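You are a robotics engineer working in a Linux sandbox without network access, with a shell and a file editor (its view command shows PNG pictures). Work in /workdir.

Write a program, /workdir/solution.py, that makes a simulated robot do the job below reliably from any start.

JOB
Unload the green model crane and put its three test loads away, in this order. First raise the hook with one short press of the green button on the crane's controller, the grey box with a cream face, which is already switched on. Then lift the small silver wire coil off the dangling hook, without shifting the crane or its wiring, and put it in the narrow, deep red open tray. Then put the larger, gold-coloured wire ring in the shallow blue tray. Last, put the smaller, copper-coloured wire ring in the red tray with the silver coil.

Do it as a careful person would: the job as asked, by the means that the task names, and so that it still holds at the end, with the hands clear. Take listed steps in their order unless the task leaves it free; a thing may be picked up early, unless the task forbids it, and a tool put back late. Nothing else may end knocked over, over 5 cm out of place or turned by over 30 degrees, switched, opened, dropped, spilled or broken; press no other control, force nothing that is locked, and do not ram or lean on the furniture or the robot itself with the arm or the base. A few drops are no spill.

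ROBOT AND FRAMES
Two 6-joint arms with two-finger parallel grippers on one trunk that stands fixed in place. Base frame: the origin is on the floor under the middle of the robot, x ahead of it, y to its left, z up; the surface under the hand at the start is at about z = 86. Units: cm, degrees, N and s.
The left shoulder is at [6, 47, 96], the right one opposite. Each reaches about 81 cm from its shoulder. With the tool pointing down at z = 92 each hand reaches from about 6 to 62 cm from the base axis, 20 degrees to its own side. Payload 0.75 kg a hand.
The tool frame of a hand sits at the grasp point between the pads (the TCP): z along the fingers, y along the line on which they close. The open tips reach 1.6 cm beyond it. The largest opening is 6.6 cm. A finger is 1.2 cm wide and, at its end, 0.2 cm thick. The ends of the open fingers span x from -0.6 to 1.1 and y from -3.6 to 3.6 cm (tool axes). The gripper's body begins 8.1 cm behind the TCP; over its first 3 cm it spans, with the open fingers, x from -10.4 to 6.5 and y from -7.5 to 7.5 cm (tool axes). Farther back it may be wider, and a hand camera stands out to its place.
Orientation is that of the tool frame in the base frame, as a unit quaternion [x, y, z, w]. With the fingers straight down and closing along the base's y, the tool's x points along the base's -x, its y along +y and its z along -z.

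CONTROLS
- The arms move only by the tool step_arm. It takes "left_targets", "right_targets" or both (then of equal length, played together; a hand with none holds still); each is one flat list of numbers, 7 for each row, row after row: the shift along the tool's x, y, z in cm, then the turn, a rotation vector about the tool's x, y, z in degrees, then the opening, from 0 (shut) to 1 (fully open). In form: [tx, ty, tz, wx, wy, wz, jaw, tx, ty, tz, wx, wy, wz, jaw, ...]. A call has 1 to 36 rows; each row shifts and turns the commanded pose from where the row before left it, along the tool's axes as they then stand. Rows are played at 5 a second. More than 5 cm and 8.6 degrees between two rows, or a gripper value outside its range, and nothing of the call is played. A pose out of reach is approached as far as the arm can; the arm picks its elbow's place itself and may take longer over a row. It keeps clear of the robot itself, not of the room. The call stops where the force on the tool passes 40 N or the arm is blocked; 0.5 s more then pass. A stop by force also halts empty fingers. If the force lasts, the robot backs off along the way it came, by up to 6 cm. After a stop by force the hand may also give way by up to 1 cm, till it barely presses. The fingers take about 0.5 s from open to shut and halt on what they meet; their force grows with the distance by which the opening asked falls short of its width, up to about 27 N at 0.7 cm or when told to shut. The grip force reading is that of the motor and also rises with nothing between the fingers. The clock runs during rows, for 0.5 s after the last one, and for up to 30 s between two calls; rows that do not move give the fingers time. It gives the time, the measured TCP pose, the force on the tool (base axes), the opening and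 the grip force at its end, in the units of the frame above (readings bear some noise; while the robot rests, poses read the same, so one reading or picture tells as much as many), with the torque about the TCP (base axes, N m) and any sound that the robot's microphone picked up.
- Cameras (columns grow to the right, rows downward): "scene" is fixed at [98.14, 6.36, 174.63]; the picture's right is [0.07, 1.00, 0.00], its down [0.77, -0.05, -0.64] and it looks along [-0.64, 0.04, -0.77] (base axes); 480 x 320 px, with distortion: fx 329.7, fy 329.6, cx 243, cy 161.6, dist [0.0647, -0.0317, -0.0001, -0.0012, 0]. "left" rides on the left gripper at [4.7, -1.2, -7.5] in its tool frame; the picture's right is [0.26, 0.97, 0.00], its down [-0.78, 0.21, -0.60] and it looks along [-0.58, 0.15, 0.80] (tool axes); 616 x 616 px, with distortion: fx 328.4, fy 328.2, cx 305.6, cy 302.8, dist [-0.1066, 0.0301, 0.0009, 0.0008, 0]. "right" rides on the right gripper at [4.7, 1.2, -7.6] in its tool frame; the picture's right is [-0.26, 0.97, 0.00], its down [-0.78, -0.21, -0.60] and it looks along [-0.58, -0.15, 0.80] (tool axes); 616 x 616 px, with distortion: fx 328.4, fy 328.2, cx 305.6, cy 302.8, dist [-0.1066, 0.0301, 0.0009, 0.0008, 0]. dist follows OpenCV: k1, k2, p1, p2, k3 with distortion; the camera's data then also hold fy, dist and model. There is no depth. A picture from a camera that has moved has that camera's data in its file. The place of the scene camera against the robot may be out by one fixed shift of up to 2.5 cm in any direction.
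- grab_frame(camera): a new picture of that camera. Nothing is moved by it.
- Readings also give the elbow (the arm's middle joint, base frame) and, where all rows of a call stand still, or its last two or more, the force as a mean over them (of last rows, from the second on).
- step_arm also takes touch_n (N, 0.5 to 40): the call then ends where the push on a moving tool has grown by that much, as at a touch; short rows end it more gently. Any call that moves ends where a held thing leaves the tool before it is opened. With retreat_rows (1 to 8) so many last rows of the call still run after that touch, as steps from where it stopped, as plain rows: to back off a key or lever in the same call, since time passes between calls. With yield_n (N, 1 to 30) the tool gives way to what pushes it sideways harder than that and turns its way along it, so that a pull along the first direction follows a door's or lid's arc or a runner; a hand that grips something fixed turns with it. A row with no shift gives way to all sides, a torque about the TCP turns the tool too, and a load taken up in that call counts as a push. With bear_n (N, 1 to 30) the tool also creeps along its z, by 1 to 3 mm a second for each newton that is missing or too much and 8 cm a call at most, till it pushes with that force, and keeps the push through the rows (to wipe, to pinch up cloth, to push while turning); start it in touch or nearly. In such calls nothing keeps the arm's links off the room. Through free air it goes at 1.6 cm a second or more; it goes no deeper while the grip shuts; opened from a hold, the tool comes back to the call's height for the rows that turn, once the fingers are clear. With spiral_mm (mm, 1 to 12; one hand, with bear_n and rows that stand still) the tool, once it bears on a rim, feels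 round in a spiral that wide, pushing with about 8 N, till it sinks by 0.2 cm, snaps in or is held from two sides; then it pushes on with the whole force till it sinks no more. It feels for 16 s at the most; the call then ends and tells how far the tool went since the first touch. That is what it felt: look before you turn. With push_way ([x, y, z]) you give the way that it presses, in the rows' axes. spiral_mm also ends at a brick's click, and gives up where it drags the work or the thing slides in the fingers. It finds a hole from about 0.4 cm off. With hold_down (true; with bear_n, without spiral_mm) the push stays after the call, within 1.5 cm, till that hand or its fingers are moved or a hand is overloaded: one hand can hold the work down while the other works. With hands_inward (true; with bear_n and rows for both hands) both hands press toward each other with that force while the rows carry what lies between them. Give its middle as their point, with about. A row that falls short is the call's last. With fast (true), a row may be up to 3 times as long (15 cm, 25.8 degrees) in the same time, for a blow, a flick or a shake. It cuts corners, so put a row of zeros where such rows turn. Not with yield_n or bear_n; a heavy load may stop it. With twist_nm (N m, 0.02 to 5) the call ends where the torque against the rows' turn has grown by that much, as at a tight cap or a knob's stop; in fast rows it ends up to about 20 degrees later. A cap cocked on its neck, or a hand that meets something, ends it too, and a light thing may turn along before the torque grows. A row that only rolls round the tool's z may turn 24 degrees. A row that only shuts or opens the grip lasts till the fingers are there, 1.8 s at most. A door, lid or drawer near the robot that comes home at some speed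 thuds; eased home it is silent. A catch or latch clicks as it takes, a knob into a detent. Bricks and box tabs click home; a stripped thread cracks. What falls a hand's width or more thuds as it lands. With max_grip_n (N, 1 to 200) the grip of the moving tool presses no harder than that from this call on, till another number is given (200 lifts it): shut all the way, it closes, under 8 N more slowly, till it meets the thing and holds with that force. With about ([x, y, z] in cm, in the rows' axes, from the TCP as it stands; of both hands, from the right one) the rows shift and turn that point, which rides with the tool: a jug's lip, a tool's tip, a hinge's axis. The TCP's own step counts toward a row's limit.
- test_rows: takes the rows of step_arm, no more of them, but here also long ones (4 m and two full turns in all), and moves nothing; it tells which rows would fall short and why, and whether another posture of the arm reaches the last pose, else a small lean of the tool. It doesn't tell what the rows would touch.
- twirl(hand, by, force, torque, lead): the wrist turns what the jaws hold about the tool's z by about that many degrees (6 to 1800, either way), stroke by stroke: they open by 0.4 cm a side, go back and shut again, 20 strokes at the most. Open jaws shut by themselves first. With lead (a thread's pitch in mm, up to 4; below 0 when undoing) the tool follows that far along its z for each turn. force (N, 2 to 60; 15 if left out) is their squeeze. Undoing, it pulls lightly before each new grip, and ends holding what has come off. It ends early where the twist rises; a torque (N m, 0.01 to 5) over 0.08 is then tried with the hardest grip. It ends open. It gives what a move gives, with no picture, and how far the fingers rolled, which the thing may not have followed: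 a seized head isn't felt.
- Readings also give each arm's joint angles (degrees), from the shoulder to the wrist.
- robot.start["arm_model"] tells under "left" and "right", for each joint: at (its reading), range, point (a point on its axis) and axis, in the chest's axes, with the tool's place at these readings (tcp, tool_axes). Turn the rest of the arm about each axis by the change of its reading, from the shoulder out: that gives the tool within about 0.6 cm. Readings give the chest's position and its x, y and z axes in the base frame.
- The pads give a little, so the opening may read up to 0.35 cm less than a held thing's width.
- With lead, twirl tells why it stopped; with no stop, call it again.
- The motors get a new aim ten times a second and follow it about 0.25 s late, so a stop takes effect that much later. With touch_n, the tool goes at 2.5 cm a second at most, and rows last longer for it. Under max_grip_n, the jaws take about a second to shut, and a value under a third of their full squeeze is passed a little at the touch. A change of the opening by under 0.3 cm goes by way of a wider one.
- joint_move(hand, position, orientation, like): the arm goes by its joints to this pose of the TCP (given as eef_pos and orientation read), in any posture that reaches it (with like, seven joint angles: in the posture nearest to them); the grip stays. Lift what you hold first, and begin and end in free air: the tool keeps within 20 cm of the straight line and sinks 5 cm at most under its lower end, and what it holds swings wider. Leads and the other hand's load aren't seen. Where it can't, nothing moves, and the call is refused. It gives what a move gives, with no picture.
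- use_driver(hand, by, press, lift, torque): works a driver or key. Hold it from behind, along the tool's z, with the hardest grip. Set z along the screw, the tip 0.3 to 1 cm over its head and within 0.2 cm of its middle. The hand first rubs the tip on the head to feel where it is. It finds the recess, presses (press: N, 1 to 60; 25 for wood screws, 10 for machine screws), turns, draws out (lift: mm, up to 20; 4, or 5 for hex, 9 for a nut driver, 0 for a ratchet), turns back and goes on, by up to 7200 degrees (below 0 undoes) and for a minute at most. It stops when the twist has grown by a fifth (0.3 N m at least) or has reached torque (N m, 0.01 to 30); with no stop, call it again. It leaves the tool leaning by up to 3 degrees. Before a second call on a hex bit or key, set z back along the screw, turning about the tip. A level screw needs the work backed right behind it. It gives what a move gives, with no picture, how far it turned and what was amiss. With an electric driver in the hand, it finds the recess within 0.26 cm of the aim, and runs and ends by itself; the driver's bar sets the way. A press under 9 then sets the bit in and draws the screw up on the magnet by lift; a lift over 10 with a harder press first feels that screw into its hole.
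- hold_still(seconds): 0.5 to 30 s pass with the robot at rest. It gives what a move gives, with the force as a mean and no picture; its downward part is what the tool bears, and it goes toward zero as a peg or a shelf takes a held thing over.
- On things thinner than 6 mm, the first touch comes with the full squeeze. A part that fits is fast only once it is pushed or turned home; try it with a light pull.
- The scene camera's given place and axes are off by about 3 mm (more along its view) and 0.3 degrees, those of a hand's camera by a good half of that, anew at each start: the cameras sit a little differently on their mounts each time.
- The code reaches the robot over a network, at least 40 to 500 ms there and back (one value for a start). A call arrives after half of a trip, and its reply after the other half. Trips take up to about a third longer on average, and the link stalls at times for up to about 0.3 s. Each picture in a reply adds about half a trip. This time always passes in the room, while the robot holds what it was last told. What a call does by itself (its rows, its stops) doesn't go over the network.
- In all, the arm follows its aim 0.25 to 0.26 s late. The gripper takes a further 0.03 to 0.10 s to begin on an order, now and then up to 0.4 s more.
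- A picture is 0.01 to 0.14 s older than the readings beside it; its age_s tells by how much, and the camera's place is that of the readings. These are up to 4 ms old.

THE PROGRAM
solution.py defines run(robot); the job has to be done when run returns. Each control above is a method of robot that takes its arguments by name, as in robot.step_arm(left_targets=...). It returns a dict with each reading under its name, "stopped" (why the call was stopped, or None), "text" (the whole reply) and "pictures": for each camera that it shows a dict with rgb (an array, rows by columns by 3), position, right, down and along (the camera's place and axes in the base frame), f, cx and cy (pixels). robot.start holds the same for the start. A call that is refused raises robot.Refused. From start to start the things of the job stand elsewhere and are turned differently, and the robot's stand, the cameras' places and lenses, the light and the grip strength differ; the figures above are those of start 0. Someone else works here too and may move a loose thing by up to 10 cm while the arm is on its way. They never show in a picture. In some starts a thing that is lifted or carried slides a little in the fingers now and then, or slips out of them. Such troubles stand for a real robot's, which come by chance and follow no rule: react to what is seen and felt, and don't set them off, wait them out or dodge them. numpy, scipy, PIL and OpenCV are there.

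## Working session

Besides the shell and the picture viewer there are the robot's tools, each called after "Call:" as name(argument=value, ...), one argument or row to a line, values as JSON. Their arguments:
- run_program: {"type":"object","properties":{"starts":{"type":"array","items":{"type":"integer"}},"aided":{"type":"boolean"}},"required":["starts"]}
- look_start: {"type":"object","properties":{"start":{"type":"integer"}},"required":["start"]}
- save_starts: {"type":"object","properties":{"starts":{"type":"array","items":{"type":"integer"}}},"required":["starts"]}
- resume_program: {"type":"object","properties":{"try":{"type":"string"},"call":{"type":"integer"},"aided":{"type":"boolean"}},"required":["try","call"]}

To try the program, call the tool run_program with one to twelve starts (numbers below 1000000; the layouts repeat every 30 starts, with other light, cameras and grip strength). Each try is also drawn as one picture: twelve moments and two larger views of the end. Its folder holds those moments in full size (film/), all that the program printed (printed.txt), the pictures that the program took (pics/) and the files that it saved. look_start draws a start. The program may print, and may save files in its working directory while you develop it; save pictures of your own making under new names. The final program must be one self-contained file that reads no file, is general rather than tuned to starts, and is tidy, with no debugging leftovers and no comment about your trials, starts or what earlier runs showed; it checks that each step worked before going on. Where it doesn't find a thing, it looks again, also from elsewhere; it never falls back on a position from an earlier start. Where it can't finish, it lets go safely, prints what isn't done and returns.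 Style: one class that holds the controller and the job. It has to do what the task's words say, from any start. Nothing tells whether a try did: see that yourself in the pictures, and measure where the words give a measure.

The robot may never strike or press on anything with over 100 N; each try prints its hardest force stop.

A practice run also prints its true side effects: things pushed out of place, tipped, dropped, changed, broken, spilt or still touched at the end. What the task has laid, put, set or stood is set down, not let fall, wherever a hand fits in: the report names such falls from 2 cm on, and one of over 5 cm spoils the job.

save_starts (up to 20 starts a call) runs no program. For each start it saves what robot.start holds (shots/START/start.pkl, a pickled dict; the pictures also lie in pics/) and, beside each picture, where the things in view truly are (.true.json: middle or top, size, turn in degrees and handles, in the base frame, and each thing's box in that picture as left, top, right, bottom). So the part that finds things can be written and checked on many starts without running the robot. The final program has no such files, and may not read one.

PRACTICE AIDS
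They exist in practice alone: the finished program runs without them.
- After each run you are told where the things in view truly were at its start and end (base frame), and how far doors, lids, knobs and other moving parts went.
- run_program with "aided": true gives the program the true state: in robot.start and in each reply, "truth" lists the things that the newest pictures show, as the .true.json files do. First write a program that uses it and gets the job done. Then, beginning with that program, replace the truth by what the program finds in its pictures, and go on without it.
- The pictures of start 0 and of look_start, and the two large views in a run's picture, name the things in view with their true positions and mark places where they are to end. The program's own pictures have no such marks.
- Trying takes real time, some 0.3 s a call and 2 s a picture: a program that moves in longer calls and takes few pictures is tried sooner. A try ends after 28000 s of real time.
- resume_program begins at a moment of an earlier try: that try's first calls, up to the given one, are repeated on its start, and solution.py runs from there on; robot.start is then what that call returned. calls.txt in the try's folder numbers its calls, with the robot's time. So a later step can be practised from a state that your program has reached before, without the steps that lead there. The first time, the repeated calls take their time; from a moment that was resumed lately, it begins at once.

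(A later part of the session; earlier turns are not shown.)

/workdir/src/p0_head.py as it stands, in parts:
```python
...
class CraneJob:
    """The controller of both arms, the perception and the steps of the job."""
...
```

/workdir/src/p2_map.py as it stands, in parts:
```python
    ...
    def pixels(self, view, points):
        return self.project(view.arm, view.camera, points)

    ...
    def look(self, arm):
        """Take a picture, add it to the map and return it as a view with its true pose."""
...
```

```bash
cd /workdir; cat src/p1_arm.py
```

```text
    # ---------------------------------------------------------------- kinematics

    def load_arm(self, name):
        """Collect the model, the camera and the control state of one arm."""
        start = self.robot.start
        model, picture = start["arm_model"][name], start["pictures"][name]
        chest = np.array(start["chest position"])
        axes = np.array(model["axis"])[JOINTS]
        arm = SimpleNamespace(
            name=name, zero=np.array(model["at"])[JOINTS], limits=np.array(model["range"])[JOINTS],
            points=np.array(model["point"])[JOINTS] + chest,
            axes=axes / np.linalg.norm(axes, axis=1)[:, None],
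            home=(np.array(model["tcp"]) + chest, rot(rotvec(np.transpose(model["tool_axes"])))),
            lens=np.array([[picture["f"], 0, picture["cx"]],
                           [0, picture["fy"], picture["cy"]], [0, 0, 1]]),
            dist=np.array(picture["dist"], float), opening=FULL_OPENING, learnt=None, masks={})
        position, turn = self.reading(arm)
        camera = rot(rotvec(np.stack([picture[k] for k in ("right", "down", "along")], 1)))
        arm.mount = (turn.T @ (picture["position"] - position), turn.T @ camera)
        rows, columns = picture["rgb"].shape[:2]
        pixels = np.dstack(np.meshgrid(np.arange(columns), np.arange(rows)))
        arm.pixel_rays = self.undistort(arm, pixels).reshape(rows, columns, 3)
        self.forget_command(arm)
        return arm

    def reading(self, arm):
        """The pose that the motors report."""
        return (np.array(self.now[arm.name + "_eef_pos"], float),
                Rotation.from_quat(self.now[arm.name + "_orientation"]).as_matrix())

    def joints(self, arm):
        coarse = np.array(self.now[arm.name + "_joint angles"])[JOINTS]
        fine = self.inverse(arm, self.reading(arm), coarse)
        return fine if fine is not None and np.abs(fine - coarse).max() < 1 else coarse

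    def width(self, arm):
        return self.now[arm.name + "_gripper_width"]

    @staticmethod
    def forward(arm, q):
        """Tool pose, Jacobian, and each joint's place and link rotation at joint angles q."""
        turn, shift, places, links = np.eye(3), np.zeros(3), [], []
        for point, joint in zip(arm.points, rot(arm.axes * (q - arm.zero)[:, None])):
            places.append(turn @ point + shift)
            shift = shift + turn @ (point - joint @ point)
            turn = turn @ joint
            links.append(turn)
        places, links = np.array(places), np.array(links)
        position = turn @ arm.home[0] + shift
        axes = np.einsum("nij,nj->ni", links, arm.axes)
        jacobian = np.vstack([np.radians(np.cross(axes, position - places)).T, axes.T])
        return (position, turn @ arm.home[1]), jacobian, places, links

    def inverse(self, arm, pose, q):
        """Joint angles near q at which the motors report the pose, or None."""
        for _ in range(30):
            (position, turn), jacobian = self.forward(arm, q)[:2]
            miss = np.r_[pose[0] - position, rotvec(pose[1] @ turn.T)]
            if np.abs(miss).max() < 2e-3:
                return q
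            step = np.linalg.solve(jacobian.T @ jacobian + 1e-5 * np.eye(6), jacobian.T @ miss)
            q = np.clip(q + step * min(1, 25 / np.abs(step).max()), *arm.limits.T)
        return None

    def bearing(self, arm, position):
        """Heading from the arm's shoulder to a place."""
        return heading_of(position - arm.points[1])

    def reaches(self, arm, pose):
        """Whether the pose can be held with a bent elbow and the wrist off its dead point."""
        wrist = pose[0] - np.linalg.norm(arm.home[0] - arm.points[4]) * pose[1][:, 2]
        forearm = np.linalg.norm(arm.points[4] - arm.points[2])
        upper = np.linalg.norm(arm.points[2] - arm.points[1])
        if np.linalg.norm(wrist - arm.points[1]) > upper + forearm - 1.7:
            return False
        q = arm.zero.copy()
        q[0] += arm.axes[0, 2] * wrap(self.bearing(arm, wrist) - self.bearing(arm, arm.home[0]))
        q[5] = 0
        q = self.inverse(arm, pose, q)
        return q is not None and q[4] > 12 and abs(q[3]) < 100 and abs(q[5]) < 140

    # ---------------------------------------------------------------- error of the readings

    def error_basis(self, arm, q):
        """Pose errors (shift, turn) of one standard deviation from each fault of the arm."""
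        (position, _), jacobian, places, links = self.forward(arm, q)
        shift = np.vstack([np.eye(3), np.zeros((3, 3))])
        turns = [np.vstack([np.radians(skew(place - position)), np.eye(3)]) for place in places]
        bends = [0.2 * turn @ link for turn, link in zip(turns[1:], links)]
        return np.hstack([2.0 * jacobian, 0.8 * shift, turns[0], 0.3 * shift @ links[-1]] + bends)

    @staticmethod
    def error_covariance(basis_a, q_a, basis_b, q_b):
        """Covariance of pose errors: the faults above and a small part that varies smoothly."""
        nearness = np.exp(-0.5 * ((q_a[:, None] - q_b[None]) ** 2).sum(2) / 11.0 ** 2)
        return basis_a @ basis_b.T + np.kron(nearness, np.diag(np.repeat([0.05, 0.09], 3) ** 2))

    def error_at(self, arm, q):
        if arm.learnt is None:
            return np.zeros(6)
        basis, known_q, weights = arm.learnt
        return self.error_covariance(self.error_basis(arm, q), q[None], basis, known_q) @ weights

    def pose(self, arm):
        """Where the tool truly is."""
        position, turn = self.reading(arm)
        error = self.error_at(arm, self.joints(arm))
        return position + error[:3], rot(error[3:]) @ turn

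    def joints_for(self, arm, pose, q):
        """Joint angles near q that truly bring the tool to the pose."""
        for _ in range(2):
            error = self.error_at(arm, q)
            q = self.inverse(arm, (pose[0] - error[:3], rot(-error[3:]) @ pose[1]), q)
            if q is None:
                raise RuntimeError(f"the {arm.name} arm cannot reach {pose[0].round(1)}")
        return q

    # ---------------------------------------------------------------- motion

    def forget_command(self, arm):
        """Take the reading as the commanded pose, as it is at the start and after a stop."""
        arm.command = self.reading(arm)
        arm.way, arm.lag_fix = np.zeros(6), np.zeros((2, 6))

    def lag(self, arm, q, way):
        """How far friction and weight hold each joint off its command (way: -1, 0 or 1)."""
        (position, turn), _, places, _ = self.forward(arm, q)
        lever = np.linalg.norm((position - 10 * turn[:, 2] - places[1])[:2])
        falling = np.array([0.14, 0.05 * lever - 0.75, 0.5, 0.2, 0.3, 0.2]) + arm.lag_fix[0]
        rising = np.array([-0.14, -0.58, -0.35, -0.2, -0.2, -0.2]) + arm.lag_fix[1]
        return (falling * (1 - way) + rising * (1 + way)) / 2

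    def play(self, arm, commands, **options):
        """Send commanded poses, one a row, with the arm's present opening."""
        rows = []
        for command in commands:
            start = arm.command
            length, angle = apart(start, command)
            count = int(max(length / 4.9, angle / 8.4)) + 1
            for k in range(count):
                (p, turn), arm.command = arm.command, blend(start, command, (k + 1) / count)
                rows.append(np.r_[turn.T @ (arm.command[0] - p), rotvec(turn.T @ arm.command[1]),
                                  arm.opening / FULL_OPENING])
        for k in range(0, len(rows), 36):
            targets = {arm.name + "_targets": np.ravel(rows[k:k + 36]).tolist()}
            self.now = self.robot.step_arm(**targets, **options)
            if self.now["stopped"] or "out of reach" in self.now["text"]:
                self.forget_command(arm)
                return False
        return True

    def glide(self, arm, *goals, speed=2.2, free=True):
        """Move through true poses in straight lines, at most speed cm a row.

        Each joint is commanded ahead by its lag. A move in free air ends with the command
        in the middle of the friction's dead band, where the arm does not creep.
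        """
        q, start, commands = self.joints(arm), self.pose(arm), []
        for goal in goals:
            length, angle = apart(start, goal)
            count = int(1.3 * max(length / speed, angle / 6.5)) + 1
            shares = np.arange(1, count + 1) / count
            for share in (shares + (1 - np.cos(np.pi * shares)) / 2) / 2:
                before, q = q, self.joints_for(arm, blend(start, goal, share), q)
                arm.way = np.where(np.abs(q - before) > 0.04, np.sign(q - before), arm.way)
                commands.append(self.forward(arm, q - self.lag(arm, q, arm.way))[0])
            start = goal
        way = arm.way
        commands.append(commands[-1])
        if free:
            arm.way = np.zeros(6)
            commands += [commands[-1], self.forward(arm, q - self.lag(arm, q, arm.way))[0]]
        if not self.play(arm, commands):
            return False
        if free:
            miss = np.clip(self.joints(arm) - q, -0.6, 0.6) * [0.5, 0.5, 0.4, 0.3, 0.3, 0.3]
            arm.lag_fix += miss * (0.7 + 0.3 * np.outer([-1, 1], way))
        return True

    def settle(self, arm, goal, tolerance=0.1, speed=0.6):
        """Move to a pose and correct until the tool is within the tolerance of it."""
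        for _ in range(5):
            distance, angle = apart(self.pose(arm), goal)
            if distance < tolerance and angle < 1.2:
                return True
            if not self.glide(arm, goal, speed=speed):
                return False
        return apart(self.pose(arm), goal)[0] < 2 * tolerance

    def set_opening(self, arm, opening, rows=2, **options):
        arm.opening = float(np.clip(opening, 0, FULL_OPENING))
        self.play(arm, [arm.command] * rows, **options)
```

```bash
cd /workdir; cat src/p2_map.py; cat tmp/t1.py
```

```text
    # ---------------------------------------------------------------- cameras

    @staticmethod
    def undistort(arm, pixels):
        """Rays (x, y, 1) in the camera's frame."""
        flat = cv2.undistortPointsIter(np.asarray(pixels, float).reshape(-1, 1, 2), arm.lens,
                                       arm.dist, None, None, (cv2.TERM_CRITERIA_COUNT, 12, 0))
        return np.c_[flat[:, 0], np.ones(len(flat))]

    @staticmethod
    def project(arm, camera, points):
        """Pixels of points for a camera pose; points behind it fall far outside the picture."""
        local = (np.asarray(points) - camera[0]) @ camera[1]
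        x, y = np.moveaxis(local[..., :2] / np.maximum(local[..., 2:], 1e-2), -1, 0)
        k1, k2, p1, p2, k3 = arm.dist
        r2 = np.minimum(x * x + y * y, 4)
        gain = 1 + r2 * (k1 + r2 * (k2 + r2 * k3))
        bent = np.stack([x * gain + 2 * p1 * x * y + p2 * (r2 + 2 * x * x),
                         y * gain + 2 * p2 * x * y + p1 * (r2 + 2 * y * y)], -1)
        pixels = bent * np.diag(arm.lens)[:2] + arm.lens[:2, 2]
        return np.where(local[..., 2:] > 0.5, pixels, -1e3)

    def pixels(self, view, points):
        return self.project(view.arm, view.camera, points)

    def rays(self, view, pixels):
        """Unit rays in the base frame."""
        rays = self.undistort(view.arm, pixels) @ view.camera[1].T
        return rays / np.linalg.norm(rays, axis=1)[:, None]

    @staticmethod
    def sample(image, pixels):
        """Interpolated values of an image; zero outside of it."""
        return map_coordinates(image, [pixels[..., 1], pixels[..., 0]], output=float, order=1)

    def seen(self, view, points):
        """Which points are in the picture and not behind a hand."""
        return self.sample(view.free, self.pixels(view, points)) > 0.99

    @staticmethod
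    def finger_corners(rise, width):
        """Corners of both fingers' cross sections at distances from the tips: (..., 2, 4, 3)."""
        rise = np.asarray(rise, float)[..., None, None]
        far, near = TIP_FAR - 0.33 * rise, TIP_NEAR + 0.23 * rise
        x = np.where([True, True, False, False], far, near)
        y = width / 2 + np.array([0, 1, 0, 1]) * (0.21 + 0.41 * np.minimum(rise, 5.5))
        return np.stack(np.broadcast_arrays(x, y * np.array([[1], [-1]]), TIP_Z - rise), -1)

    def free_mask(self, arm):
        """The part of a hand camera's picture that neither hand hides."""
        width, rays = round(self.width(arm), 1), arm.pixel_rays
        if width not in arm.masks:
            hidden = np.zeros(rays.shape[:2], bool)
            wedges = self.finger_corners([0, 5.5, 7.5], width)
            for k, side in enumerate((1, -1)):
                root = [(x, side * (width / 2 + y), z) for y in (0.4, 2.8) for x, z in
                        ((1.6, -2.6), (2.9, -4.0), (2.9, -5.0), (1.5, -8.0), (-2.4, -4.4), (-2, -9))]
                for part in (wedges[:, k].reshape(-1, 3), np.array(root)):
                    local = (part - arm.mount[0]) @ arm.mount[1]
                    sides = ConvexHull(local[:, :2] / local[:, 2:]).equations
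                    hidden |= (rays @ sides.T < 0).all(2)
            arm.masks[width] = cv2.dilate(hidden.astype(np.uint8), np.ones((7, 7))) == 0
        return arm.masks[width]

    def other_arm_mask(self, view):
        """The part of a picture in which the other arm cannot show."""
        other = self.left if view.arm is self.right else self.right
        position, turn = self.pose(other)
        rays = view.arm.pixel_rays / np.linalg.norm(view.arm.pixel_rays, axis=2)[..., None]
        free = np.ones(rays.shape[:2], bool)
        for back, radius in ((0, 2 + other.opening / 2), (4, 4 + other.opening / 2), (12, 11), (24, 8)):
            middle = (position - back * turn[:, 2] - view.camera[0]) @ view.camera[1]
            free &= rays @ middle < np.sqrt(max(middle @ middle - radius ** 2, 0))
        return free

    def place_view(self, view):
        """Set a view's true tool and camera poses from its reading and its error."""
        position = view.reading[0] + view.error[:3]
        turn = rot(view.error[3:]) @ view.reading[1]
        view.tool = (position, turn)
        view.camera = (position + turn @ view.arm.mount[0], turn @ view.arm.mount[1])

    def look(self, arm):
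        """Take a picture, add it to the map and return it as a view with its true pose."""
        rgb = self.robot.grab_frame(camera=arm.name)["pictures"][arm.name]["rgb"]
        q = self.joints(arm)
        view = SimpleNamespace(arm=arm, q=q, reading=self.reading(arm), width=self.width(arm),
                               basis=self.error_basis(arm, q), error=self.error_at(arm, q))
        self.place_view(view)
        view.free = self.free_mask(arm).astype(np.uint8)
        plain = rgb[view.free > 0]
        white = np.median(plain[plain.min(1) >= np.percentile(plain.min(1), 75)], axis=0)
        view.colour = rgb.astype(np.float32) / white.astype(np.float32)
        still = cv2.erode(view.free, np.ones((11, 11))) & self.other_arm_mask(view)
        sift = cv2.SIFT_create(900, contrastThreshold=0.012, enable_precise_upscale=True)
        spots, looks = sift.detectAndCompute(cv2.cvtColor(rgb, cv2.COLOR_RGB2GRAY), still)
        view.spots = self.undistort(arm, [s.pt for s in spots]) if spots else np.zeros((0, 3))
        view.looks = np.sqrt(looks / looks.sum(1)[:, None]) if spots else np.zeros((0, 128))
        self.add_view(view)
        return view

    # ---------------------------------------------------------------- map

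    def add_view(self, view):
        """Match a new view with the most alike ones and adjust the map."""
        def unlikeness(other):
            distance, angle = apart(other.camera, view.camera)
            return distance + angle / 3
        view.number = self.views[-1].number + 1 if self.views else 0
        self.views = [other for other in self.views if unlikeness(other) > 1.5]
        if len(self.views) > 36:
            self.views.remove(min(self.views[12:-6], key=lambda other: len(other.spots)))
        for other in sorted(self.views, key=unlikeness)[:9]:
            if min(len(view.spots), len(other.spots)) < 10:
                continue
            gaps = 2 - 2 * view.looks @ other.looks.T
            best, two = gaps.argmin(1), np.partition(gaps, 1, axis=1)
            mine = np.arange(len(best))
            good = (gaps.argmin(0)[best] == mine) & (two[:, 0] < 0.64 * two[:, 1])
            self.matches[view.number, other.number] = (mine[good], best[good])
        self.views.append(view)
        young = sum(other.arm is view.arm for other in self.views) < 6
        for gate, scales in ([(20, (12, 8, 5, 3, 2))] if young else []) + [(5, (3, 2)), (1.5, (1, 1))]:
            self.adjust(gate, scales)

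    def tracks(self, gate):
        """Chain the matches that agree with the poses within gate pixels into bench points.

        Returns for each observation its view, its point and its ray, and the points.
        """
        index = {view.number: k for k, view in enumerate(self.views)}
        first = np.r_[0, np.cumsum([len(view.spots) for view in self.views])]
        owner = np.repeat(np.arange(len(self.views)), np.diff(first))
        places = np.array([view.camera[0] for view in self.views])
        rays = np.vstack([view.spots @ view.camera[1].T for view in self.views])
        rays /= np.linalg.norm(rays, axis=1)[:, None]
        links = [np.c_[first[index[a]] + i, first[index[b]] + j]
                 for (a, b), (i, j) in self.matches.items() if a in index and b in index]
        a, b = np.vstack(links + [np.zeros((0, 2), int)]).T
        normal = np.cross(places[owner[a]] - places[owner[b]], rays[a] + rays[b])
        miss = np.abs((normal * (rays[a] - rays[b])).sum(1)) / np.linalg.norm(normal, axis=1)
        keep = miss * self.right.lens[0, 0] < gate
        graph = coo_matrix((np.ones(keep.sum()), (a[keep], b[keep])), (len(rays),) * 2)
        count, point = connected_components(graph, directed=False)
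        across = np.eye(3) - rays[:, :, None] * rays[:, None, :]
        matrix, side = np.zeros((count, 3, 3)), np.zeros((count, 3))
        np.add.at(matrix, point, across)
        np.add.at(side, point, np.einsum("nij,nj->ni", across, places[owner]))
        points = np.linalg.solve(matrix + 1e-9 * np.eye(3), side[..., None])[..., 0]
        sound = np.linalg.eigvalsh(matrix)[:, 0] > 5e-4
        depth = ((points[point] - places[owner]) * rays).sum(1)
        sound[point[(depth < 5) | (depth > 300)]] = False
        use = sound[point]
        spots = np.vstack([view.spots for view in self.views])
        return owner[use], (np.cumsum(sound) - 1)[point[use]], spots[use, :2], points[sound]

    @staticmethod
    def on_bench(points, sure):
        """Which of the sure points lie in the plane of the bench top."""
        near = np.flatnonzero(sure & (np.abs(points[:, 2] - BENCH) < 3))
        chosen = np.zeros(len(points), bool)
        if len(near) < 12:
            return chosen
        ground = np.c_[points[near, :2] - points[near, :2].mean(0), np.ones(len(near))]
        trios = np.random.default_rng(0).integers(len(near), size=(1500, 3))
        planes = (np.linalg.pinv(ground[trios]) @ points[near, 2][trios][..., None])[..., 0]
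        planes = np.vstack([[0, 0, BENCH], planes[np.hypot(planes[:, 0], planes[:, 1]) < 0.06]])
        heights = points[near, 2] - planes @ ground.T
        support = np.exp(-(heights / 0.1) ** 2).sum(1) - 0.5 * (heights < -0.25).sum(1)
        chosen[near[np.abs(heights[support.argmax()]) < 0.14]] = True
        return chosen

    def error_prior(self):
        """Inverse covariance of all views' errors; the two arms are independent."""
        basis, q = np.vstack([v.basis for v in self.views]), np.array([v.q for v in self.views])
        right = np.repeat([view.arm is self.right for view in self.views], 6)
        covariance = self.error_covariance(basis, q, basis, q) * (right[:, None] == right)
        noise = np.tile(np.repeat([0.02, 0.05], 3), len(q)) ** 2
        return np.linalg.inv(covariance + np.diag(noise)), basis, q, right

    def adjust(self, gate, scales):
        """Bundle adjustment of the views' errors and the points, with a shrinking outlier scale."""
        owner, point, spots, points = self.tracks(gate)
        if len(points) < 10:
            return
        prior, basis, q, right = self.error_prior()
        focal, views, count = self.right.lens[0, 0], self.views, len(points)
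        for scale in scales:
            places, turns = (np.array([view.camera[k] for view in views])[owner] for k in (0, 1))
            tools = np.array([view.tool[0] for view in views])[owner]
            local = np.einsum("nji,nj->ni", turns, points[point] - places)
            depth = np.maximum(local[:, 2:], 1)
            miss = focal * (local[:, :2] / depth - spots)
            weight = (1 + (miss ** 2).sum(1) / scale ** 2) ** -2 / max(0.5, scale / 3) ** 2
            lens = np.concatenate([np.tile(np.eye(2), (len(miss), 1, 1)),
                                   -(local[:, :2] / depth)[..., None]], 2)
            by_point = (focal / depth)[..., None] * lens @ turns.transpose(0, 2, 1)
            by_view = np.concatenate([-by_point, np.radians(by_point @ skew(points[point] - tools))], 2)
            both = np.concatenate([by_point, by_view, miss[..., None]], 2)
            normal = weight[:, None, None] * both.transpose(0, 2, 1) @ both
            point_sums, view_sums = np.zeros((count, 3, 10)), np.zeros((len(views), 6, 10))
            mixed = np.zeros((count, len(views), 6, 3))
            np.add.at(point_sums, point, normal[:, :3])
            np.add.at(view_sums, owner, normal[:, 3:9])
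            np.add.at(mixed, (point, owner), normal[:, 3:9, :3])
            stiffness, pull = point_sums[:, :, :3] + 1e-3 * np.eye(3), point_sums[:, :, 9]
            spread = np.linalg.inv(stiffness)
            witnesses = np.bincount(point, (miss ** 2).sum(1) < scale ** 2, count)
            if scale <= 3:
                flat = self.on_bench(points, (spread[:, 2, 2] < 0.15 ** 2) & (witnesses >= 2))
                stiffness[flat, 2, 2] += 0.06 ** -2
                pull[flat, 2] += 0.06 ** -2 * (points[flat, 2] - BENCH)
            inverse = np.linalg.inv(stiffness)
            mixed = mixed.reshape(count, -1, 3)
            reduced = mixed @ inverse
            system = prior - np.tensordot(reduced, mixed, ([0, 2], [0, 2]))
            for k, sums in enumerate(view_sums):
                system[6 * k:6 * k + 6, 6 * k:6 * k + 6] += sums[:, 3:9]
            errors = np.concatenate([view.error for view in views])
            slope = prior @ errors + view_sums[:, :, 9].ravel() - np.einsum("nij,nj->i", reduced, pull)
            step = -np.linalg.solve(system, slope)
            points = points - np.einsum("nij,nj->ni", inverse, pull + np.einsum("nij,i->nj", mixed, step))
            for view, error in zip(views, (errors + step).reshape(-1, 6)):
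                view.error = error
                self.place_view(view)
        weights = prior @ (errors + step)
        for arm, mine in ((self.right, right), (self.left, ~right)):
            if mine.any():
                arm.learnt = (basis[mine], q[mine[::6]], weights[mine])
        firm = (witnesses >= 3) & (np.trace(spread, axis1=1, axis2=2) < 0.4 ** 2)
        self.cloud = points[firm & (points[:, 2] > BENCH + 0.5)]

    def find_edges(self, arm, camera, ink, points, inward, reach):
        """Look across an outline for the step of ink that rises to its inside.

        Returns the edge's pixels, the inward normals in the picture and the steps' heights.
        """
        pixels = self.project(arm, camera, points)
        normals = self.project(arm, camera, points + 0.01 * inward) - pixels
        normals /= np.linalg.norm(normals, axis=1)[:, None] + 1e-12
        offsets = np.arange(-reach - 1.5, reach + 1.6, 0.25)
        profile = self.sample(ink, pixels[:, None] + offsets[:, None] * normals[:, None])
        steps = profile[:, 12:] - profile[:, :-12]
        best = steps.max(1)
        peak = np.maximum(steps - 0.75 * best[:, None], 0) + 1e-12
        peak *= np.abs(np.arange(steps.shape[1]) - steps.argmax(1)[:, None]) <= 8
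        shift = peak @ offsets[6:-6] / peak.sum(1)
        return pixels + shift[:, None] * normals, normals, best

    def calibrate_mount(self, arm):
        """Find the camera's place on the hand from the outline of the open fingertips."""
        points, inward = [], []
        for side in (1, -1):
            far, near = (np.array([x, FULL_OPENING / 2, TIP_Z]) for x in (TIP_FAR, TIP_NEAR))
            outer, inside = near + [0, 0.21, 0], near + [-0.5, 0.5, -1.2]
            for a, b in ((far, far + [-0.99, 0.28, -3]), (far, near), (outer, outer + [0.45, 0.82, -2])):
                a, b, middle = (np.array([1, side, 1]) * p for p in (a, b, inside))
                normal = np.cross(a - arm.mount[0], b - arm.mount[0])
                points += list(np.linspace(a, b, 12)[2:-2])
                inward += [normal * np.sign(normal @ (middle - a))] * 8
        points, inward = np.array(points), np.array(inward)
        inward /= np.linalg.norm(inward, axis=1)[:, None]
        inks = [1 - view.colour.mean(2) for view in self.views
                if view.arm is arm and view.width > FULL_OPENING - 0.1]
        ink = np.min(inks, axis=0)
        place, turn = arm.mount
        for reach in (18, 8, 3):
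            edges, normals, steps = self.find_edges(arm, (place, turn), ink, points, inward, reach)
            use = steps > 0.15

            def misfit(trial):
                miss = ((self.project(arm, (trial, turn), points) - edges) * normals).sum(1)
                return np.r_[miss[use], (trial - arm.mount[0]) / 0.3]
            place = least_squares(misfit, place, loss="cauchy", f_scale=reach / 6).x
        for view in self.views:
            if view.arm is arm:
                view.error[:3] -= view.tool[1] @ (place - arm.mount[0])
        arm.mount, arm.masks = (place, turn), {}
        for view in self.views:
            self.place_view(view)
            if view.arm is arm and view.width > FULL_OPENING - 0.1:
                view.free = self.free_mask(arm).astype(np.uint8)
        self.adjust(1.5, (1, 1))

import sys,pickle,time; sys.path.insert(0,'dev')
exec(''.join(open(f'src/{n}.py').read() for n in('p0_head','p1_arm','p2_map')))
np.set_printoptions(suppress=True,linewidth=170,precision=2)
run,st=sys.argv[1],int(sys.argv[2])
L=pickle.load(open(f'runs/{run}/log.pkl','rb'))
out,Rs,cs,X=pickle.load(open(f'runs/{run}/ba.pkl','rb'))
class Fake:
    start=pickle.load(open(f'shots/{st}/start.pkl','rb'))
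    def grab_frame(s,camera): return s.cur['reply']
f=Fake();J=CraneJob(f)
for i,l in enumerate(L):
    f.cur=l;J.now=l['last'];t=time.time();v=J.look(J.right)
    if i==5: m=J.right.mount[0];J.calibrate_mount(J.right);print('mount',J.right.mount[0]-m)
    print(i,len(v.spots),len(J.cloud),v.camera[0]-cs[i],rotvec(v.camera[1]@Rs[i].T),'%.1fs'%(time.time()-t))
pickle.dump((J.views,J.cloud,J.right,J.left),open('tmp/state.pkl','wb'))
```

```bash
cd /workdir; cat tmp/f.py; cat dev/sfm.py; cat dev/exlib.py; cat dev/ex4.py; cat tmp/sheet.py
```

```text
import sys; sys.path.insert(0,'dev')
from sfm import *
from kin import *
import time
run=sys.argv[1]
L=[l for l in pickle.load(open(f'runs/{run}/log.pkl','rb')) if l['cam']=='right']
pics=[l['reply']['pictures']['right'] for l in L]
G=np.array([cv2.cvtColor(p['rgb'],cv2.COLOR_RGB2GRAY) for p in pics])
fing=np.percentile(G,90,axis=0)<95
mask=(~cv2.dilate(fing.astype(np.uint8),np.ones((13,13))).astype(bool)).astype(np.uint8)*255
t=time.time()
ci,pi,xy,n=tracks(pics,[mask]*len(pics))
R0=np.array([camR(p) for p in pics]);c0=np.array([p['position'] for p in pics])
X=tri(R0,c0,ci,pi,xy,n)
z=np.einsum('nji,nj->ni',R0[ci],X[pi]-c0[ci])[:,2]
bad=np.zeros(n,bool);bad[pi[(z<4)|(z>200)]]=True
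k=~bad[pi];ci,pi,xy=ci[k],pi[k],xy[k]
Rs,cs,X,r,_=ba(R0,c0,R0,c0,X,ci,pi,xy,np.ones(len(ci)),X,np.zeros((n,3)),[30,20,10,10,5,5,3,2,2,1,1,1,1,1,1])
print(n,len(ci),np.median(r),(r<1).mean(),np.bincount(ci[r<1]),time.time()-t)
# anchors
T={}
for l in L:
    for t in l['reply']['truth']: T[t['name']]=np.array(t['centre'])
anch={'brass':(T['brass wire coil']+[0.25,0,-0.05],1.3),'copper':(T['copper wire coil']+[0.25,0,-0.05],1.1),'green':(T['hook up button']+[0,0,0.1],0.6),'block':(T['solder coil']+[0,0,2.6],0.4)}
A=[]
for a,(name,(P,rad)) in enumerate(anch.items()):
    for i,p in enumerate(pics):
        uv=proj(p,P,Rs[i],cs[i])[0]; d=np.linalg.norm(P-cs[i])
        if not(30<uv[0]<586 and 30<uv[1]<586): continue
        h=cv2.cvtColor(p['rgb'],cv2.COLOR_RGB2HSV)
        if name in('brass','copper'): m=(h[...,1]>75)&(h[...,0]<35)&(h[...,2]>40)
        else: m=(h[...,1]>90)&(h[...,0]>50)&(h[...,0]<90)&(h[...,2]>35)
        m=cv2.morphologyEx(m.astype(np.uint8),cv2.MORPH_CLOSE,np.ones((3,3)))
        if name=='block': m=cv2.morphologyEx(m,cv2.MORPH_OPEN,np.ones((4,4)),anchor=(1,1)) if False else cv2.morphologyEx(m,cv2.MORPH_OPEN,np.ones((5,5)))
        nn,lab,st,cen=cv2.connectedComponentsWithStats(m)
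        best=None
        for j in range(1,nn):
            s=max(st[j,2],st[j,3])/(2*rad*328/d); e=np.linalg.norm(cen[j]-uv)
            if 0.7<s<1.7 and e<328*2/d and (best is None or e<best[0]): best=(e,j)
        if best is None: continue
        ys,xs=np.nonzero(lab==best[1])
        if (mask[ys,xs]==0).any(): continue
        c=cen[best[1]]
        if name in('brass','copper'):
            f=cv2.drawContours(np.zeros_like(m),[cv2.convexHull(np.c_[xs,ys])],0,1,-1); ys,xs=np.nonzero(f); c=[xs.mean(),ys.mean()]
        A.append((i,n+a,*rays(p,[c])[0,:2]))
A=np.array(A);ci2=np.r_[ci,A[:,0].astype(int)];pi2=np.r_[pi,A[:,1].astype(int)];xy2=np.r_[xy,A[:,2:]]
Xp=np.vstack([X]+[v[0] for v in anch.values()]);Xw=np.zeros_like(Xp);Xw[n:]=1/0.03**2
w=np.r_[np.ones(len(ci)),np.ones(len(A))*0.3]
Rs,cs,X,r,_=ba(Rs,cs,R0,c0,Xp,ci2,pi2,xy2,w,Xp,Xw,[30,20,10,10,5,5,3,2,2,1,1,1,1,1,1,1,1],sp=3,sr=10)
print(np.median(r),np.bincount(A[:,1].astype(int)-n),np.median(r[len(ci):]),(X[n:]-Xp[n:]).round(2).tolist())
out=[]
for i,l in enumerate(L):
    r_=l['last'];p=np.array(r_['right_eef_pos']);Rm=Rot.from_quat(r_['right_orientation']).as_matrix()
    dR=Rs[i]@R0[i].T; pt=cs[i]+dR@(p-c0[i])
    rv=np.degrees(Rot.from_matrix(dR).as_rotvec())
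    out.append((np.array(r_['right_joint angles'])[IDX],p,Rm,pt,dR@Rm))
    if len(sys.argv)>2: print(i,out[-1][0],'dp',(pt-p).round(2),'dR',rv.round(1),'tool',(Rm.T@rv).round(1))
pickle.dump((out,Rs,cs,X),open(f'runs/{run}/ba.pkl','wb'))
import numpy as np, cv2, pickle
from scipy.spatial.transform import Rotation as Rot
from cam import *
def feats(pic, mask=None):
    g=cv2.cvtColor(pic['rgb'],cv2.COLOR_RGB2GRAY)
    s=cv2.SIFT_create(contrastThreshold=0.015,enable_precise_upscale=True)
    kp,d=s.detectAndCompute(g,mask)
    uv=np.array([k.pt for k in kp]); d=np.sqrt(d/d.sum(1,keepdims=True))
    return uv,rays(pic,uv)[:,:2],d.astype(np.float32)
def match(a,b):
    S=a[2]@b[2].T
    j=S.argmax(1); s1=S[np.arange(len(j)),j]; back=S.argmax(0)[j]==np.arange(len(j))
    S[np.arange(len(j)),j]=-1; s2=S.max(1)
    ok=back&(np.sqrt(np.maximum(2-2*s1,0))<0.8*np.sqrt(2-2*s2))
    i=np.nonzero(ok)[0]; j=j[ok]
    m=np.linalg.norm(a[0][i]-b[0][j],axis=1)>2.5
    return i[m],j[m]
def skew(v):
    z=np.zeros(v.shape[:-1]); return np.stack([np.stack([z,-v[...,2],v[...,1]],-1),np.stack([v[...,2],z,-v[...,0]],-1),np.stack([-v[...,1],v[...,0],z],-1)],-2)
def tri(Rs,cs,ci,pi,xy,n):
    d=np.einsum('nij,nj->ni',Rs[ci],np.c_[xy,np.ones(len(xy))]); d/=np.linalg.norm(d,axis=1)[:,None]
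    M=np.eye(3)-d[:,:,None]*d[:,None,:]
    A=np.zeros((n,3,3)); b=np.zeros((n,3)); np.add.at(A,pi,M); np.add.at(b,pi,np.einsum('nij,nj->ni',M,cs[ci]))
    return np.linalg.solve(A+1e-9*np.eye(3),b[...,None])[...,0]
def ba(Rs,cs,R0,c0,X,ci,pi,xy,wobs,Xp,Xw,scales,sp=1.0,sr=4.0):
    nc=len(Rs);n=len(X);Rs=Rs.copy();cs=cs.copy();X=X.copy()
    for sc in scales:
        Y=np.einsum('nji,nj->ni',Rs[ci],X[pi]-cs[ci]); z=np.maximum(Y[:,2],1)
        r=(Y[:,:2]/z[:,None]-xy)*328
        w=wobs/(1+(r**2).sum(1)/sc**2)/0.4**2*(Y[:,2]>1)
        D=np.zeros((len(z),2,3));D[:,0,0]=D[:,1,1]=328/z;D[:,:,2]=-328*Y[:,:2]/z[:,None]**2
        JX=D@Rs[ci].transpose(0,2,1); Jc=np.concatenate([-JX,JX@skew(X[pi]-cs[ci])],2)
        V=np.zeros((n,3,3));np.add.at(V,pi,w[:,None,None]*JX.transpose(0,2,1)@JX)
        gX=np.zeros((n,3));np.add.at(gX,pi,w[:,None]*np.einsum('nij,ni->nj',JX,r))
        V+=(Xw[:,:,None]+1e-3)*np.eye(3); gX+=Xw*(X-Xp)
        U=np.zeros((nc,6,6));np.add.at(U,ci,w[:,None,None]*Jc.transpose(0,2,1)@Jc)
        gc=np.zeros((nc,6));np.add.at(gc,ci,w[:,None]*np.einsum('nij,ni->nj',Jc,r))
        pw=np.r_[[1/sp**2]*3,[1/np.radians(sr)**2]*3]
        U+=np.diag(pw); gc+=pw*np.c_[cs-c0,Rot.from_matrix(Rs@R0.transpose(0,2,1)).as_rotvec()]
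        W=np.zeros((n,nc,6,3));np.add.at(W,(pi,ci),w[:,None,None]*Jc.transpose(0,2,1)@JX);W=W.reshape(n,nc*6,3)
        Vi=np.linalg.inv(V);WV=W@Vi
        S=-WV.transpose(1,0,2).reshape(nc*6,-1)@W.transpose(1,0,2).reshape(nc*6,-1).T
        for k in range(nc): S[6*k:6*k+6,6*k:6*k+6]+=U[k]
        dc=-np.linalg.solve(S,gc.ravel()-np.einsum('nij,nj->i',WV,gX))
        X+=-np.einsum('nij,nj->ni',Vi,gX+np.einsum('nij,i->nj',W,dc))
        dc=dc.reshape(nc,6);cs+=dc[:,:3];Rs=Rot.from_rotvec(dc[:,3:]).as_matrix()@Rs
    return Rs,cs,X,np.linalg.norm(r,axis=1),np.linalg.inv(S)
def tracks(pics,masks):
    F=[feats(p,m) for p,m in zip(pics,masks)]
    off=np.r_[0,np.cumsum([len(f[0]) for f in F])]; par=np.arange(off[-1])
    def find(a):
        while par[a]!=a: par[a]=par[par[a]]; a=par[a]
        return a
    for a in range(len(F)):
        for b in range(a):
            i,j=match(F[a],F[b])
            if len(i)<12: continue
            E,m=cv2.findEssentialMat(F[a][1][i],F[b][1][j],np.eye(3),cv2.USAC_MAGSAC,0.999,1.0/328)
            if E is None or m.sum()<12 or m.mean()<0.3: continue
            for x,y in zip(i[m[:,0]>0],j[m[:,0]>0]): par[find(off[a]+x)]=find(off[b]+y)
    root=np.array([find(a) for a in range(off[-1])]); cam=np.searchsorted(off,np.arange(off[-1]),'right')-1
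    xy=np.vstack([f[1] for f in F]); ci=[];pi=[];o=[];n=0
    order=np.argsort(root,kind='stable')
    for g in np.split(order,np.nonzero(np.diff(root[order]))[0]+1):
        if len(g)<3 or len(set(cam[g]))<len(g): continue
        ci+=list(cam[g]);pi+=[n]*len(g);o+=list(g);n+=1
    return np.array(ci),np.array(pi),xy[o],n
import numpy as np, pickle, cv2
from scipy.spatial.transform import Rotation as Rot

def frame(az, pitch, roll=0.0):
    """az: heading deg, pitch: deg below horizontal (90 = straight down)."""
    a, p = np.radians(az), np.radians(pitch)
    z = np.array([np.cos(a)*np.cos(p), np.sin(a)*np.cos(p), -np.sin(p)])
    y = np.array([-np.sin(a), np.cos(a), 0.0])
    R = np.stack([np.cross(y, z), y, z], 1)
    return R @ Rot.from_rotvec([0, 0, np.radians(roll)]).as_matrix()

class Ex:
    def __init__(s, robot):
        s.r = robot; s.last = robot.start; s.log = []
        s.cmd = {h: s.pose(h) for h in ('left', 'right')}
        s.jaw = {'left': 1.0, 'right': 1.0}
    def pose(s, h):
        return np.array(s.last[h+'_eef_pos'], float), Rot.from_quat(s.last[h+'_orientation']).as_matrix()
    def rows(s, h, p, R, jaw, v, w):
        p0, R0 = s.cmd[h]
        rv = Rot.from_matrix(R0.T @ R).as_rotvec()
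        n = int(max(1, np.ceil(np.linalg.norm(p-p0)/v), np.ceil(np.degrees(np.linalg.norm(rv))/w)))
        out = []
        for i in range(n):
            Ri = R0 @ Rot.from_rotvec(rv*i/n).as_matrix()
            out.append(list(Ri.T @ (p-p0)/n) + list(np.degrees(rv)/n) + [jaw])
        return out
    def go(s, h, p, R=None, jaw=None, v=3.0, w=7.0, still=1, **kw):
        p = np.array(p, float)
        R = s.cmd[h][1] if R is None else R
        jaw = s.jaw[h] if jaw is None else jaw
        rows = s.rows(h, p, R, jaw, v, w) + [[0]*6+[jaw]]*still
        for i in range(0, len(rows), 36):
            s.last = s.r.step_arm(**{h+'_targets': [float(x) for r in rows[i:i+36] for x in r]}, **kw)
        s.cmd[h] = (p, R); s.jaw[h] = jaw
        q, Q = s.pose(h)
        if 0: print('go', h, p.round(2), 'err', (q-p).round(2), np.degrees(Rot.from_matrix(Q @ R.T).as_rotvec()).round(2), 'F', s.last[h+'_force'], 'w', s.last[h+'_gripper_width'], 't', s.last['time_s'], s.last['stopped'], list(s.last['pictures']))
        return s.last
    def snap(s, cam, tag=''):
        r = s.r.grab_frame(camera=cam)
        s.log.append(dict(tag=tag, cam=cam, reply=r, last={k: v for k, v in s.last.items() if k != 'pictures'}, cmd=dict(s.cmd)))
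        return r
    def save(s):
        pickle.dump(s.log, open('log.pkl', 'wb'))
    def reach(s, h, p, R):
        K = Kin(s.r.start, h)
        q = K.ik(np.array(p, float), R, np.array(s.last[h+'_joint angles'])[IDX])
        return q
    def sgo(s, h, p, R=None, **kw):
        R = s.cmd[h][1] if R is None else R
        q = s.reach(h, p, R)
        if q is None or q[2] < 14:
            print('unreachable', p, q); return False
        s.go(h, p, R, **kw)
        if 0: print('     qerr', (np.array(s.last[h+'_joint angles'])[IDX]-q).round(2), 'q', q.round(1))
        return True
def run(robot):
    e = Ex(robot)
    h = 'right'
    K = Kin(robot.start, h)
    rec = []
    e.sgo(h, [36, -22, 96], frame(10, 90))
    for j in (1, 0.75, 0.5, 0.3, 0.15, 0.0, 1):
        e.go(h, e.cmd[h][0], jaw=j, still=3); e.snap(h, f'jaw {j}')
    # look at the right hand with the left camera
    e.sgo('left', [30, 8, 104], frame(-80, 40))
    for az, j in ((0, 0.4), (45, 0.4), (90, 0.4)):
        e.sgo(h, [32, -8, 100], frame(az, 90), jaw=j, still=3); e.snap('left', f'az {az}')
    e.sgo('left', [30, 35, 108], frame(-20, 80))
    R = frame(55, 38); P = np.array([56., -15, 99])
    e.sgo(h, P+[0, 0, 3], R); e.sgo(h, P, R)
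    q0 = e.reach(h, P, R)
    def step(q):
        p, R = K.fk(q); e.go(h, p, R, still=0)
        qm = K.ik(*e.pose(h), q)
        rec.append((q.copy(), qm, e.last[h+'_force'], e.last['time_s']))
    q = q0.copy()
    amp = np.array([0.06, 0.2, 0.13, 0.2, 0.1, 0.15])
    for s, n in ((1, 12), (-1, 22), (1, 22)):
        for i in range(n):
            q = q + s*amp; step(q)
    pickle.dump(rec, open('rec.pkl', 'wb'))
    e.save()
import sys,pickle,cv2,numpy as np
run=sys.argv[1]; idx=[int(a) for a in sys.argv[2].split(',')]; cols=int(sys.argv[3]) if len(sys.argv)>3 else 3
L=pickle.load(open(f'runs/{run}/log.pkl','rb'))
ims=[]
for i in idx:
    l=L[i]; im=l['reply']['pictures'][l['cam']]['rgb'][:,:,::-1].copy()
    if im.shape[0]!=616: im=cv2.resize(im,(616,616))
    else: im=im[::-1,::-1].copy()
    cv2.putText(im,f"{i} {l['tag']}",(5,20),0,0.6,(0,255,255),2); ims.append(im)
while len(ims)%cols: ims.append(ims[0]*0)
cv2.imwrite('tmp/v.png',np.vstack([np.hstack(ims[r:r+cols]) for r in range(0,len(ims),cols)]))
```

```bash
cd /workdir; python tmp/t1.py 006_start1 1; cat shots/1/pics/*right.true.json | head -c 5000
```

```text
0 593 0 [0.29 0.4  0.47] [ 1.24 -1.36  1.19] 0.4s
1 585 0 [-0.28  0.6  -0.32] [-0.23  2.08  0.16] 0.3s
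2 497 0 [-0.37  0.51 -0.32] [-0.02  1.78  0.36] 0.2s
3 550 3 [-0.37  0.4  -0.33] [0.  1.7 0.2] 0.2s
4 581 10 [-0.39  0.32  0.26] [-0.27  1.72  1.29] 0.3s
mount [ 0.02 -0.11 -0.05]
5 582 22 [-0.55  0.29  0.38] [-0.22  1.83  1.24] 0.5s
6 553 33 [-0.69  0.41  0.2 ] [-0.24  1.72  1.24] 0.2s
7 586 40 [-0.64  0.27  0.43] [0.22 1.85 1.3 ] 0.3s
8 567 45 [-0.88  0.34  0.42] [0.14 1.9  1.27] 0.3s
9 536 58 [-0.91  0.46  0.39] [-0.46  2.06  1.11] 0.3s
10 527 73 [-0.8   0.51  0.36] [-0.48  2.02  1.17] 0.3s
11 586 93 [-0.87  0.46  0.22] [0.18 1.97 1.09] 0.3s
12 608 92 [-0.97  0.56  0.02] [0.05 1.68 1.04] 0.3s
13 532 102 [-1.01  0.51  0.17] [0.2  1.82 1.13] 0.3s
14 430 124 [-0.82  0.49  0.15] [0.49 1.93 1.29] 0.3s
15 356 123 [-0.85  0.53  0.04] [0.6  2.15 1.3 ] 0.3s
16 574 134 [-0.96  0.53  0.14] [0.57 2.02 1.27] 0.3s
17 488 143 [-1.04  0.49  0.26] [0.52 2.   1.26] 0.3s
18 568 163 [-1.15  0.6   0.23] [0.48 2.01 1.19] 0.3s
19 590 184 [-0.99  0.68  0.04] [0.53 2.03 1.37] 0.3s
20 779 192 [-0.99  0.97 -0.33] [0.59 2.23 1.24] 0.4s
21 740 205 [-1.19  0.93 -0.14] [0.54 2.11 1.2 ] 0.5s
22 780 214 [-1.41  0.92  0.03] [0.48 2.16 1.34] 0.4s
23 731 231 [-1.4   1.06 -0.13] [0.5  2.09 1.37] 0.4s
24 765 245 [-1.21  1.21 -0.37] [0.55 2.07 1.58] 0.4s
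25 753 273 [-1.36  1.32 -0.39] [0.51 2.06 1.65] 0.5s
26 737 302 [-1.33  1.33 -0.37] [0.51 2.08 1.68] 0.5s
27 774 331 [-1.43  1.35 -0.29] [0.4  2.06 1.63] 0.5s
{"time_s": 0.0, "things": [{"name": "hook up button", "centre": [54.2, 15.0, 90.3], "handles": [[54.2, 15.0, 90.6]], "moves": "slides", "axis": [0.0, 0.0, -1.0], "now": -0.0, "shut_open": [0.0, 0.3], "box": [614, 348, 625, 362]}, {"name": "solder coil", "centre": [62.3, -5.5, 91.7], "size": [2.0, 0.3, 2.5], "yaw": -118.0, "tilt": 0, "foot_top_z": [90.4, 93.0], "box": [439, 429, 455, 447]}, {"name": "small red tray", "centre": [35.0, -11.0, 87.0], "size": [3.4, 5.0, 2.0], "yaw": -133.0, "tilt": 0, "foot_top_z": [86.0, 88.0], "box": [337, 206, 396, 271]}, {"name": "brass wire coil", "centre": [42.7, -22.0, 86.2], "size": [2.6, 0.3, 3.1], "yaw": -90.0, "tilt": 90, "foot_top_z": [86.0, 86.3], "box": [272, 308, 294, 329]}, {"name": "blue load tray", "centre": [32.1, -2.8, 86.4], "size": [6.0, 5.0, 0.8], "yaw": 163.0, "tilt": 0, "foot_top_z": [86.0, 86.8], "box": [416, 150, 486, 206]}, {"name": "copper wire coil", "centre": [47.7, -12.0, 86.2], "size": [2.2, 0.3, 2.7], "yaw": -90.0, "tilt": 90, "foot_top_z": [86.0, 86.3], "box": [366, 326, 384, 344]}, {"name": "blue shop towel", "centre": [37.3, 61.3, 86.1], "corners": [[47.3, 52.0, 86.1], [46.5, 71.7, 86.2], [26.6, 71.0, 86.2], [27.4, 51.2, 86.1]], "top_z": 86.2}, {"name": "crane controller plug", "centre": [55.3, 69.0, 90.3], "size": [3.6, 4.0, 4.3], "yaw": -90.0, "tilt": 0, "foot_top_z": [88.1, 92.4]}, {"name": "crane controller cord", "centre": [51.7, 50.1, 87.0], "corners": [[55.8, 24.9, 87.2], [52.3, 69.0, 91.4], [49.1, 69.4, 88.1], [55.8, 24.9, 87.2]], "top_z": 92.0}, {"name": "hoist line", "centre": [62.3, -5.5, 96.3], "moves": "slides", "axis": [0.0, 0.0, -1.0],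 "now": 0.0, "shut_open": [-4.4, 6.9], "box": [453, 457, 466, 488]}, {"name": "soldering iron rest", "centre": [67.1, 54.0, 88.3], "size": [5.6, 17.8, 4.7], "yaw": -90.0, "tilt": 0, "foot_top_z": [86.0, 90.7]}, {"name": "crane hook", "centre": [62.3, -5.5, 93.7], "moves": "turns", "axis": [0.47, 0.88, 0.0], "pivot": [62.3, -5.5, 94.3], "now": -0.0, "shut_open": [-100.0, 100.0], "box": [449, 445, 455, 458]}, {"name": "connector box", "centre": [60.2, -5.9, 88.0], "size": [2.0, 4.0, 4.0], "yaw": -85.0, "tilt": 0, "foot_top_z": [86.0, 90.0], "box": [421, 383, 449, 427]}, {"name": "soldering iron", "centre": [67.6, 54.0, 89.7], "size": [17.7, 1.9, 1.9], "yaw": 180.0, "tilt": 0, "foot_top_z": [88.8, 90.7]}, {"name": "control cable", "centre": [56.7, 2.3, 86.3], "corners": [[60.1, -3.0, 86.3], [55.8, 9.4, 87.0], [55.8, 9.4, 87.0], [57.9, -2.6, 86.2]], "top_z": 87.0, "box": [452, 363, 484, 391]}, {"name": "solder reel", "centre": [73.0, 66.0, 87.4], "size": [5.2, 5.2, 2.8], "yaw": -90.0, "tilt": 0, "foot_top_z": [86.0, 88.8]}]}
```

```bash
cd /workdir; cat > tmp/t2.py <<'EOF'
import sys,pickle,time; sys.path.insert(0,'dev')
exec(''.join(open(f'src/{n}.py').read() for n in('p0_head','p1_arm','p2_map')))
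np.set_printoptions(suppress=True,linewidth=170,precision=2)
run,st=sys.argv[1],int(sys.argv[2])
L=pickle.load(open(f'runs/{run}/log.pkl','rb'))
out,Rs,cs,X=pickle.load(open(f'runs/{run}/ba.pkl','rb'))
class Fake:
    start=pickle.load(open(f'shots/{st}/start.pkl','rb'))
    def grab_frame(s,camera): return s.cur['reply']
f=Fake();J=CraneJob(f)
ob=J.on_bench
last={}
def spy(points,sure):
    c=ob(points,sure); last.update(p=points.copy(),s=sure,c=c); return c
J.on_bench=spy
ims=[]
for i,l in enumerate(L[:int(sys.argv[3])]):
    f.cur=l;J.now=l['last'];v=J.look(J.right)
    if not last: continue
    print(i,len(last['p']),last['s'].sum(),last['c'].sum(),np.histogram(last['p'][last['s'],2],np.arange(84,88.1,0.25))[0])
    im=l['reply']['pictures']['right']['rgb'][:,:,::-1].copy()
    im[v.free==0]//=2
    for p,s,c in zip(J.pixels(v,last['p']),last['s'],last['c']):
        cv2.circle(im,tuple(int(a) for a in p),3,(0,255,0) if c else (0,0,255) if s else (255,0,0),1)
    ims.append(im[::-1,::-1])
cv2.imwrite('tmp/v.png',np.vstack([np.hstack(ims[:2]),np.hstack(ims[-2:])]))
EOF
python tmp/t2.py 006_start1 1 12
```

```text
1 71 0 0 [0 0 0 0 0 0 0 0 0 0 0 0 0 0 0 0]
2 173 6 0 [0 0 0 0 0 0 0 0 0 0 0 0 0 0 0 0]
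3 249 8 0 [0 0 0 0 1 0 0 0 0 0 0 0 0 0 0 0]
4 376 16 0 [0 0 0 0 0 0 1 0 0 1 0 0 0 0 0 0]
5 484 38 0 [0 0 0 0 0 0 1 1 0 1 0 0 1 0 0 0]
6 563 55 0 [0 0 0 0 0 0 2 3 3 1 0 0 1 0 0 0]
7 644 68 7 [0 0 0 0 0 0 0 3 5 3 2 0 0 1 0 0]
8 730 95 11 [ 0  0  0  0  0  0  0  5 10  3  2  0  0  1  0  0]
9 767 138 24 [ 0  0  0  0  0  0  1 12 20  3  3  0  1  1  0  1]
10 820 194 32 [ 0  0  0  0  0  0  3 21 25  5  1  0  4  2  2  4]
11 900 211 41 [ 0  0  0  0  0  0  3 23 26  7  4  0  2  5  0  4]
```

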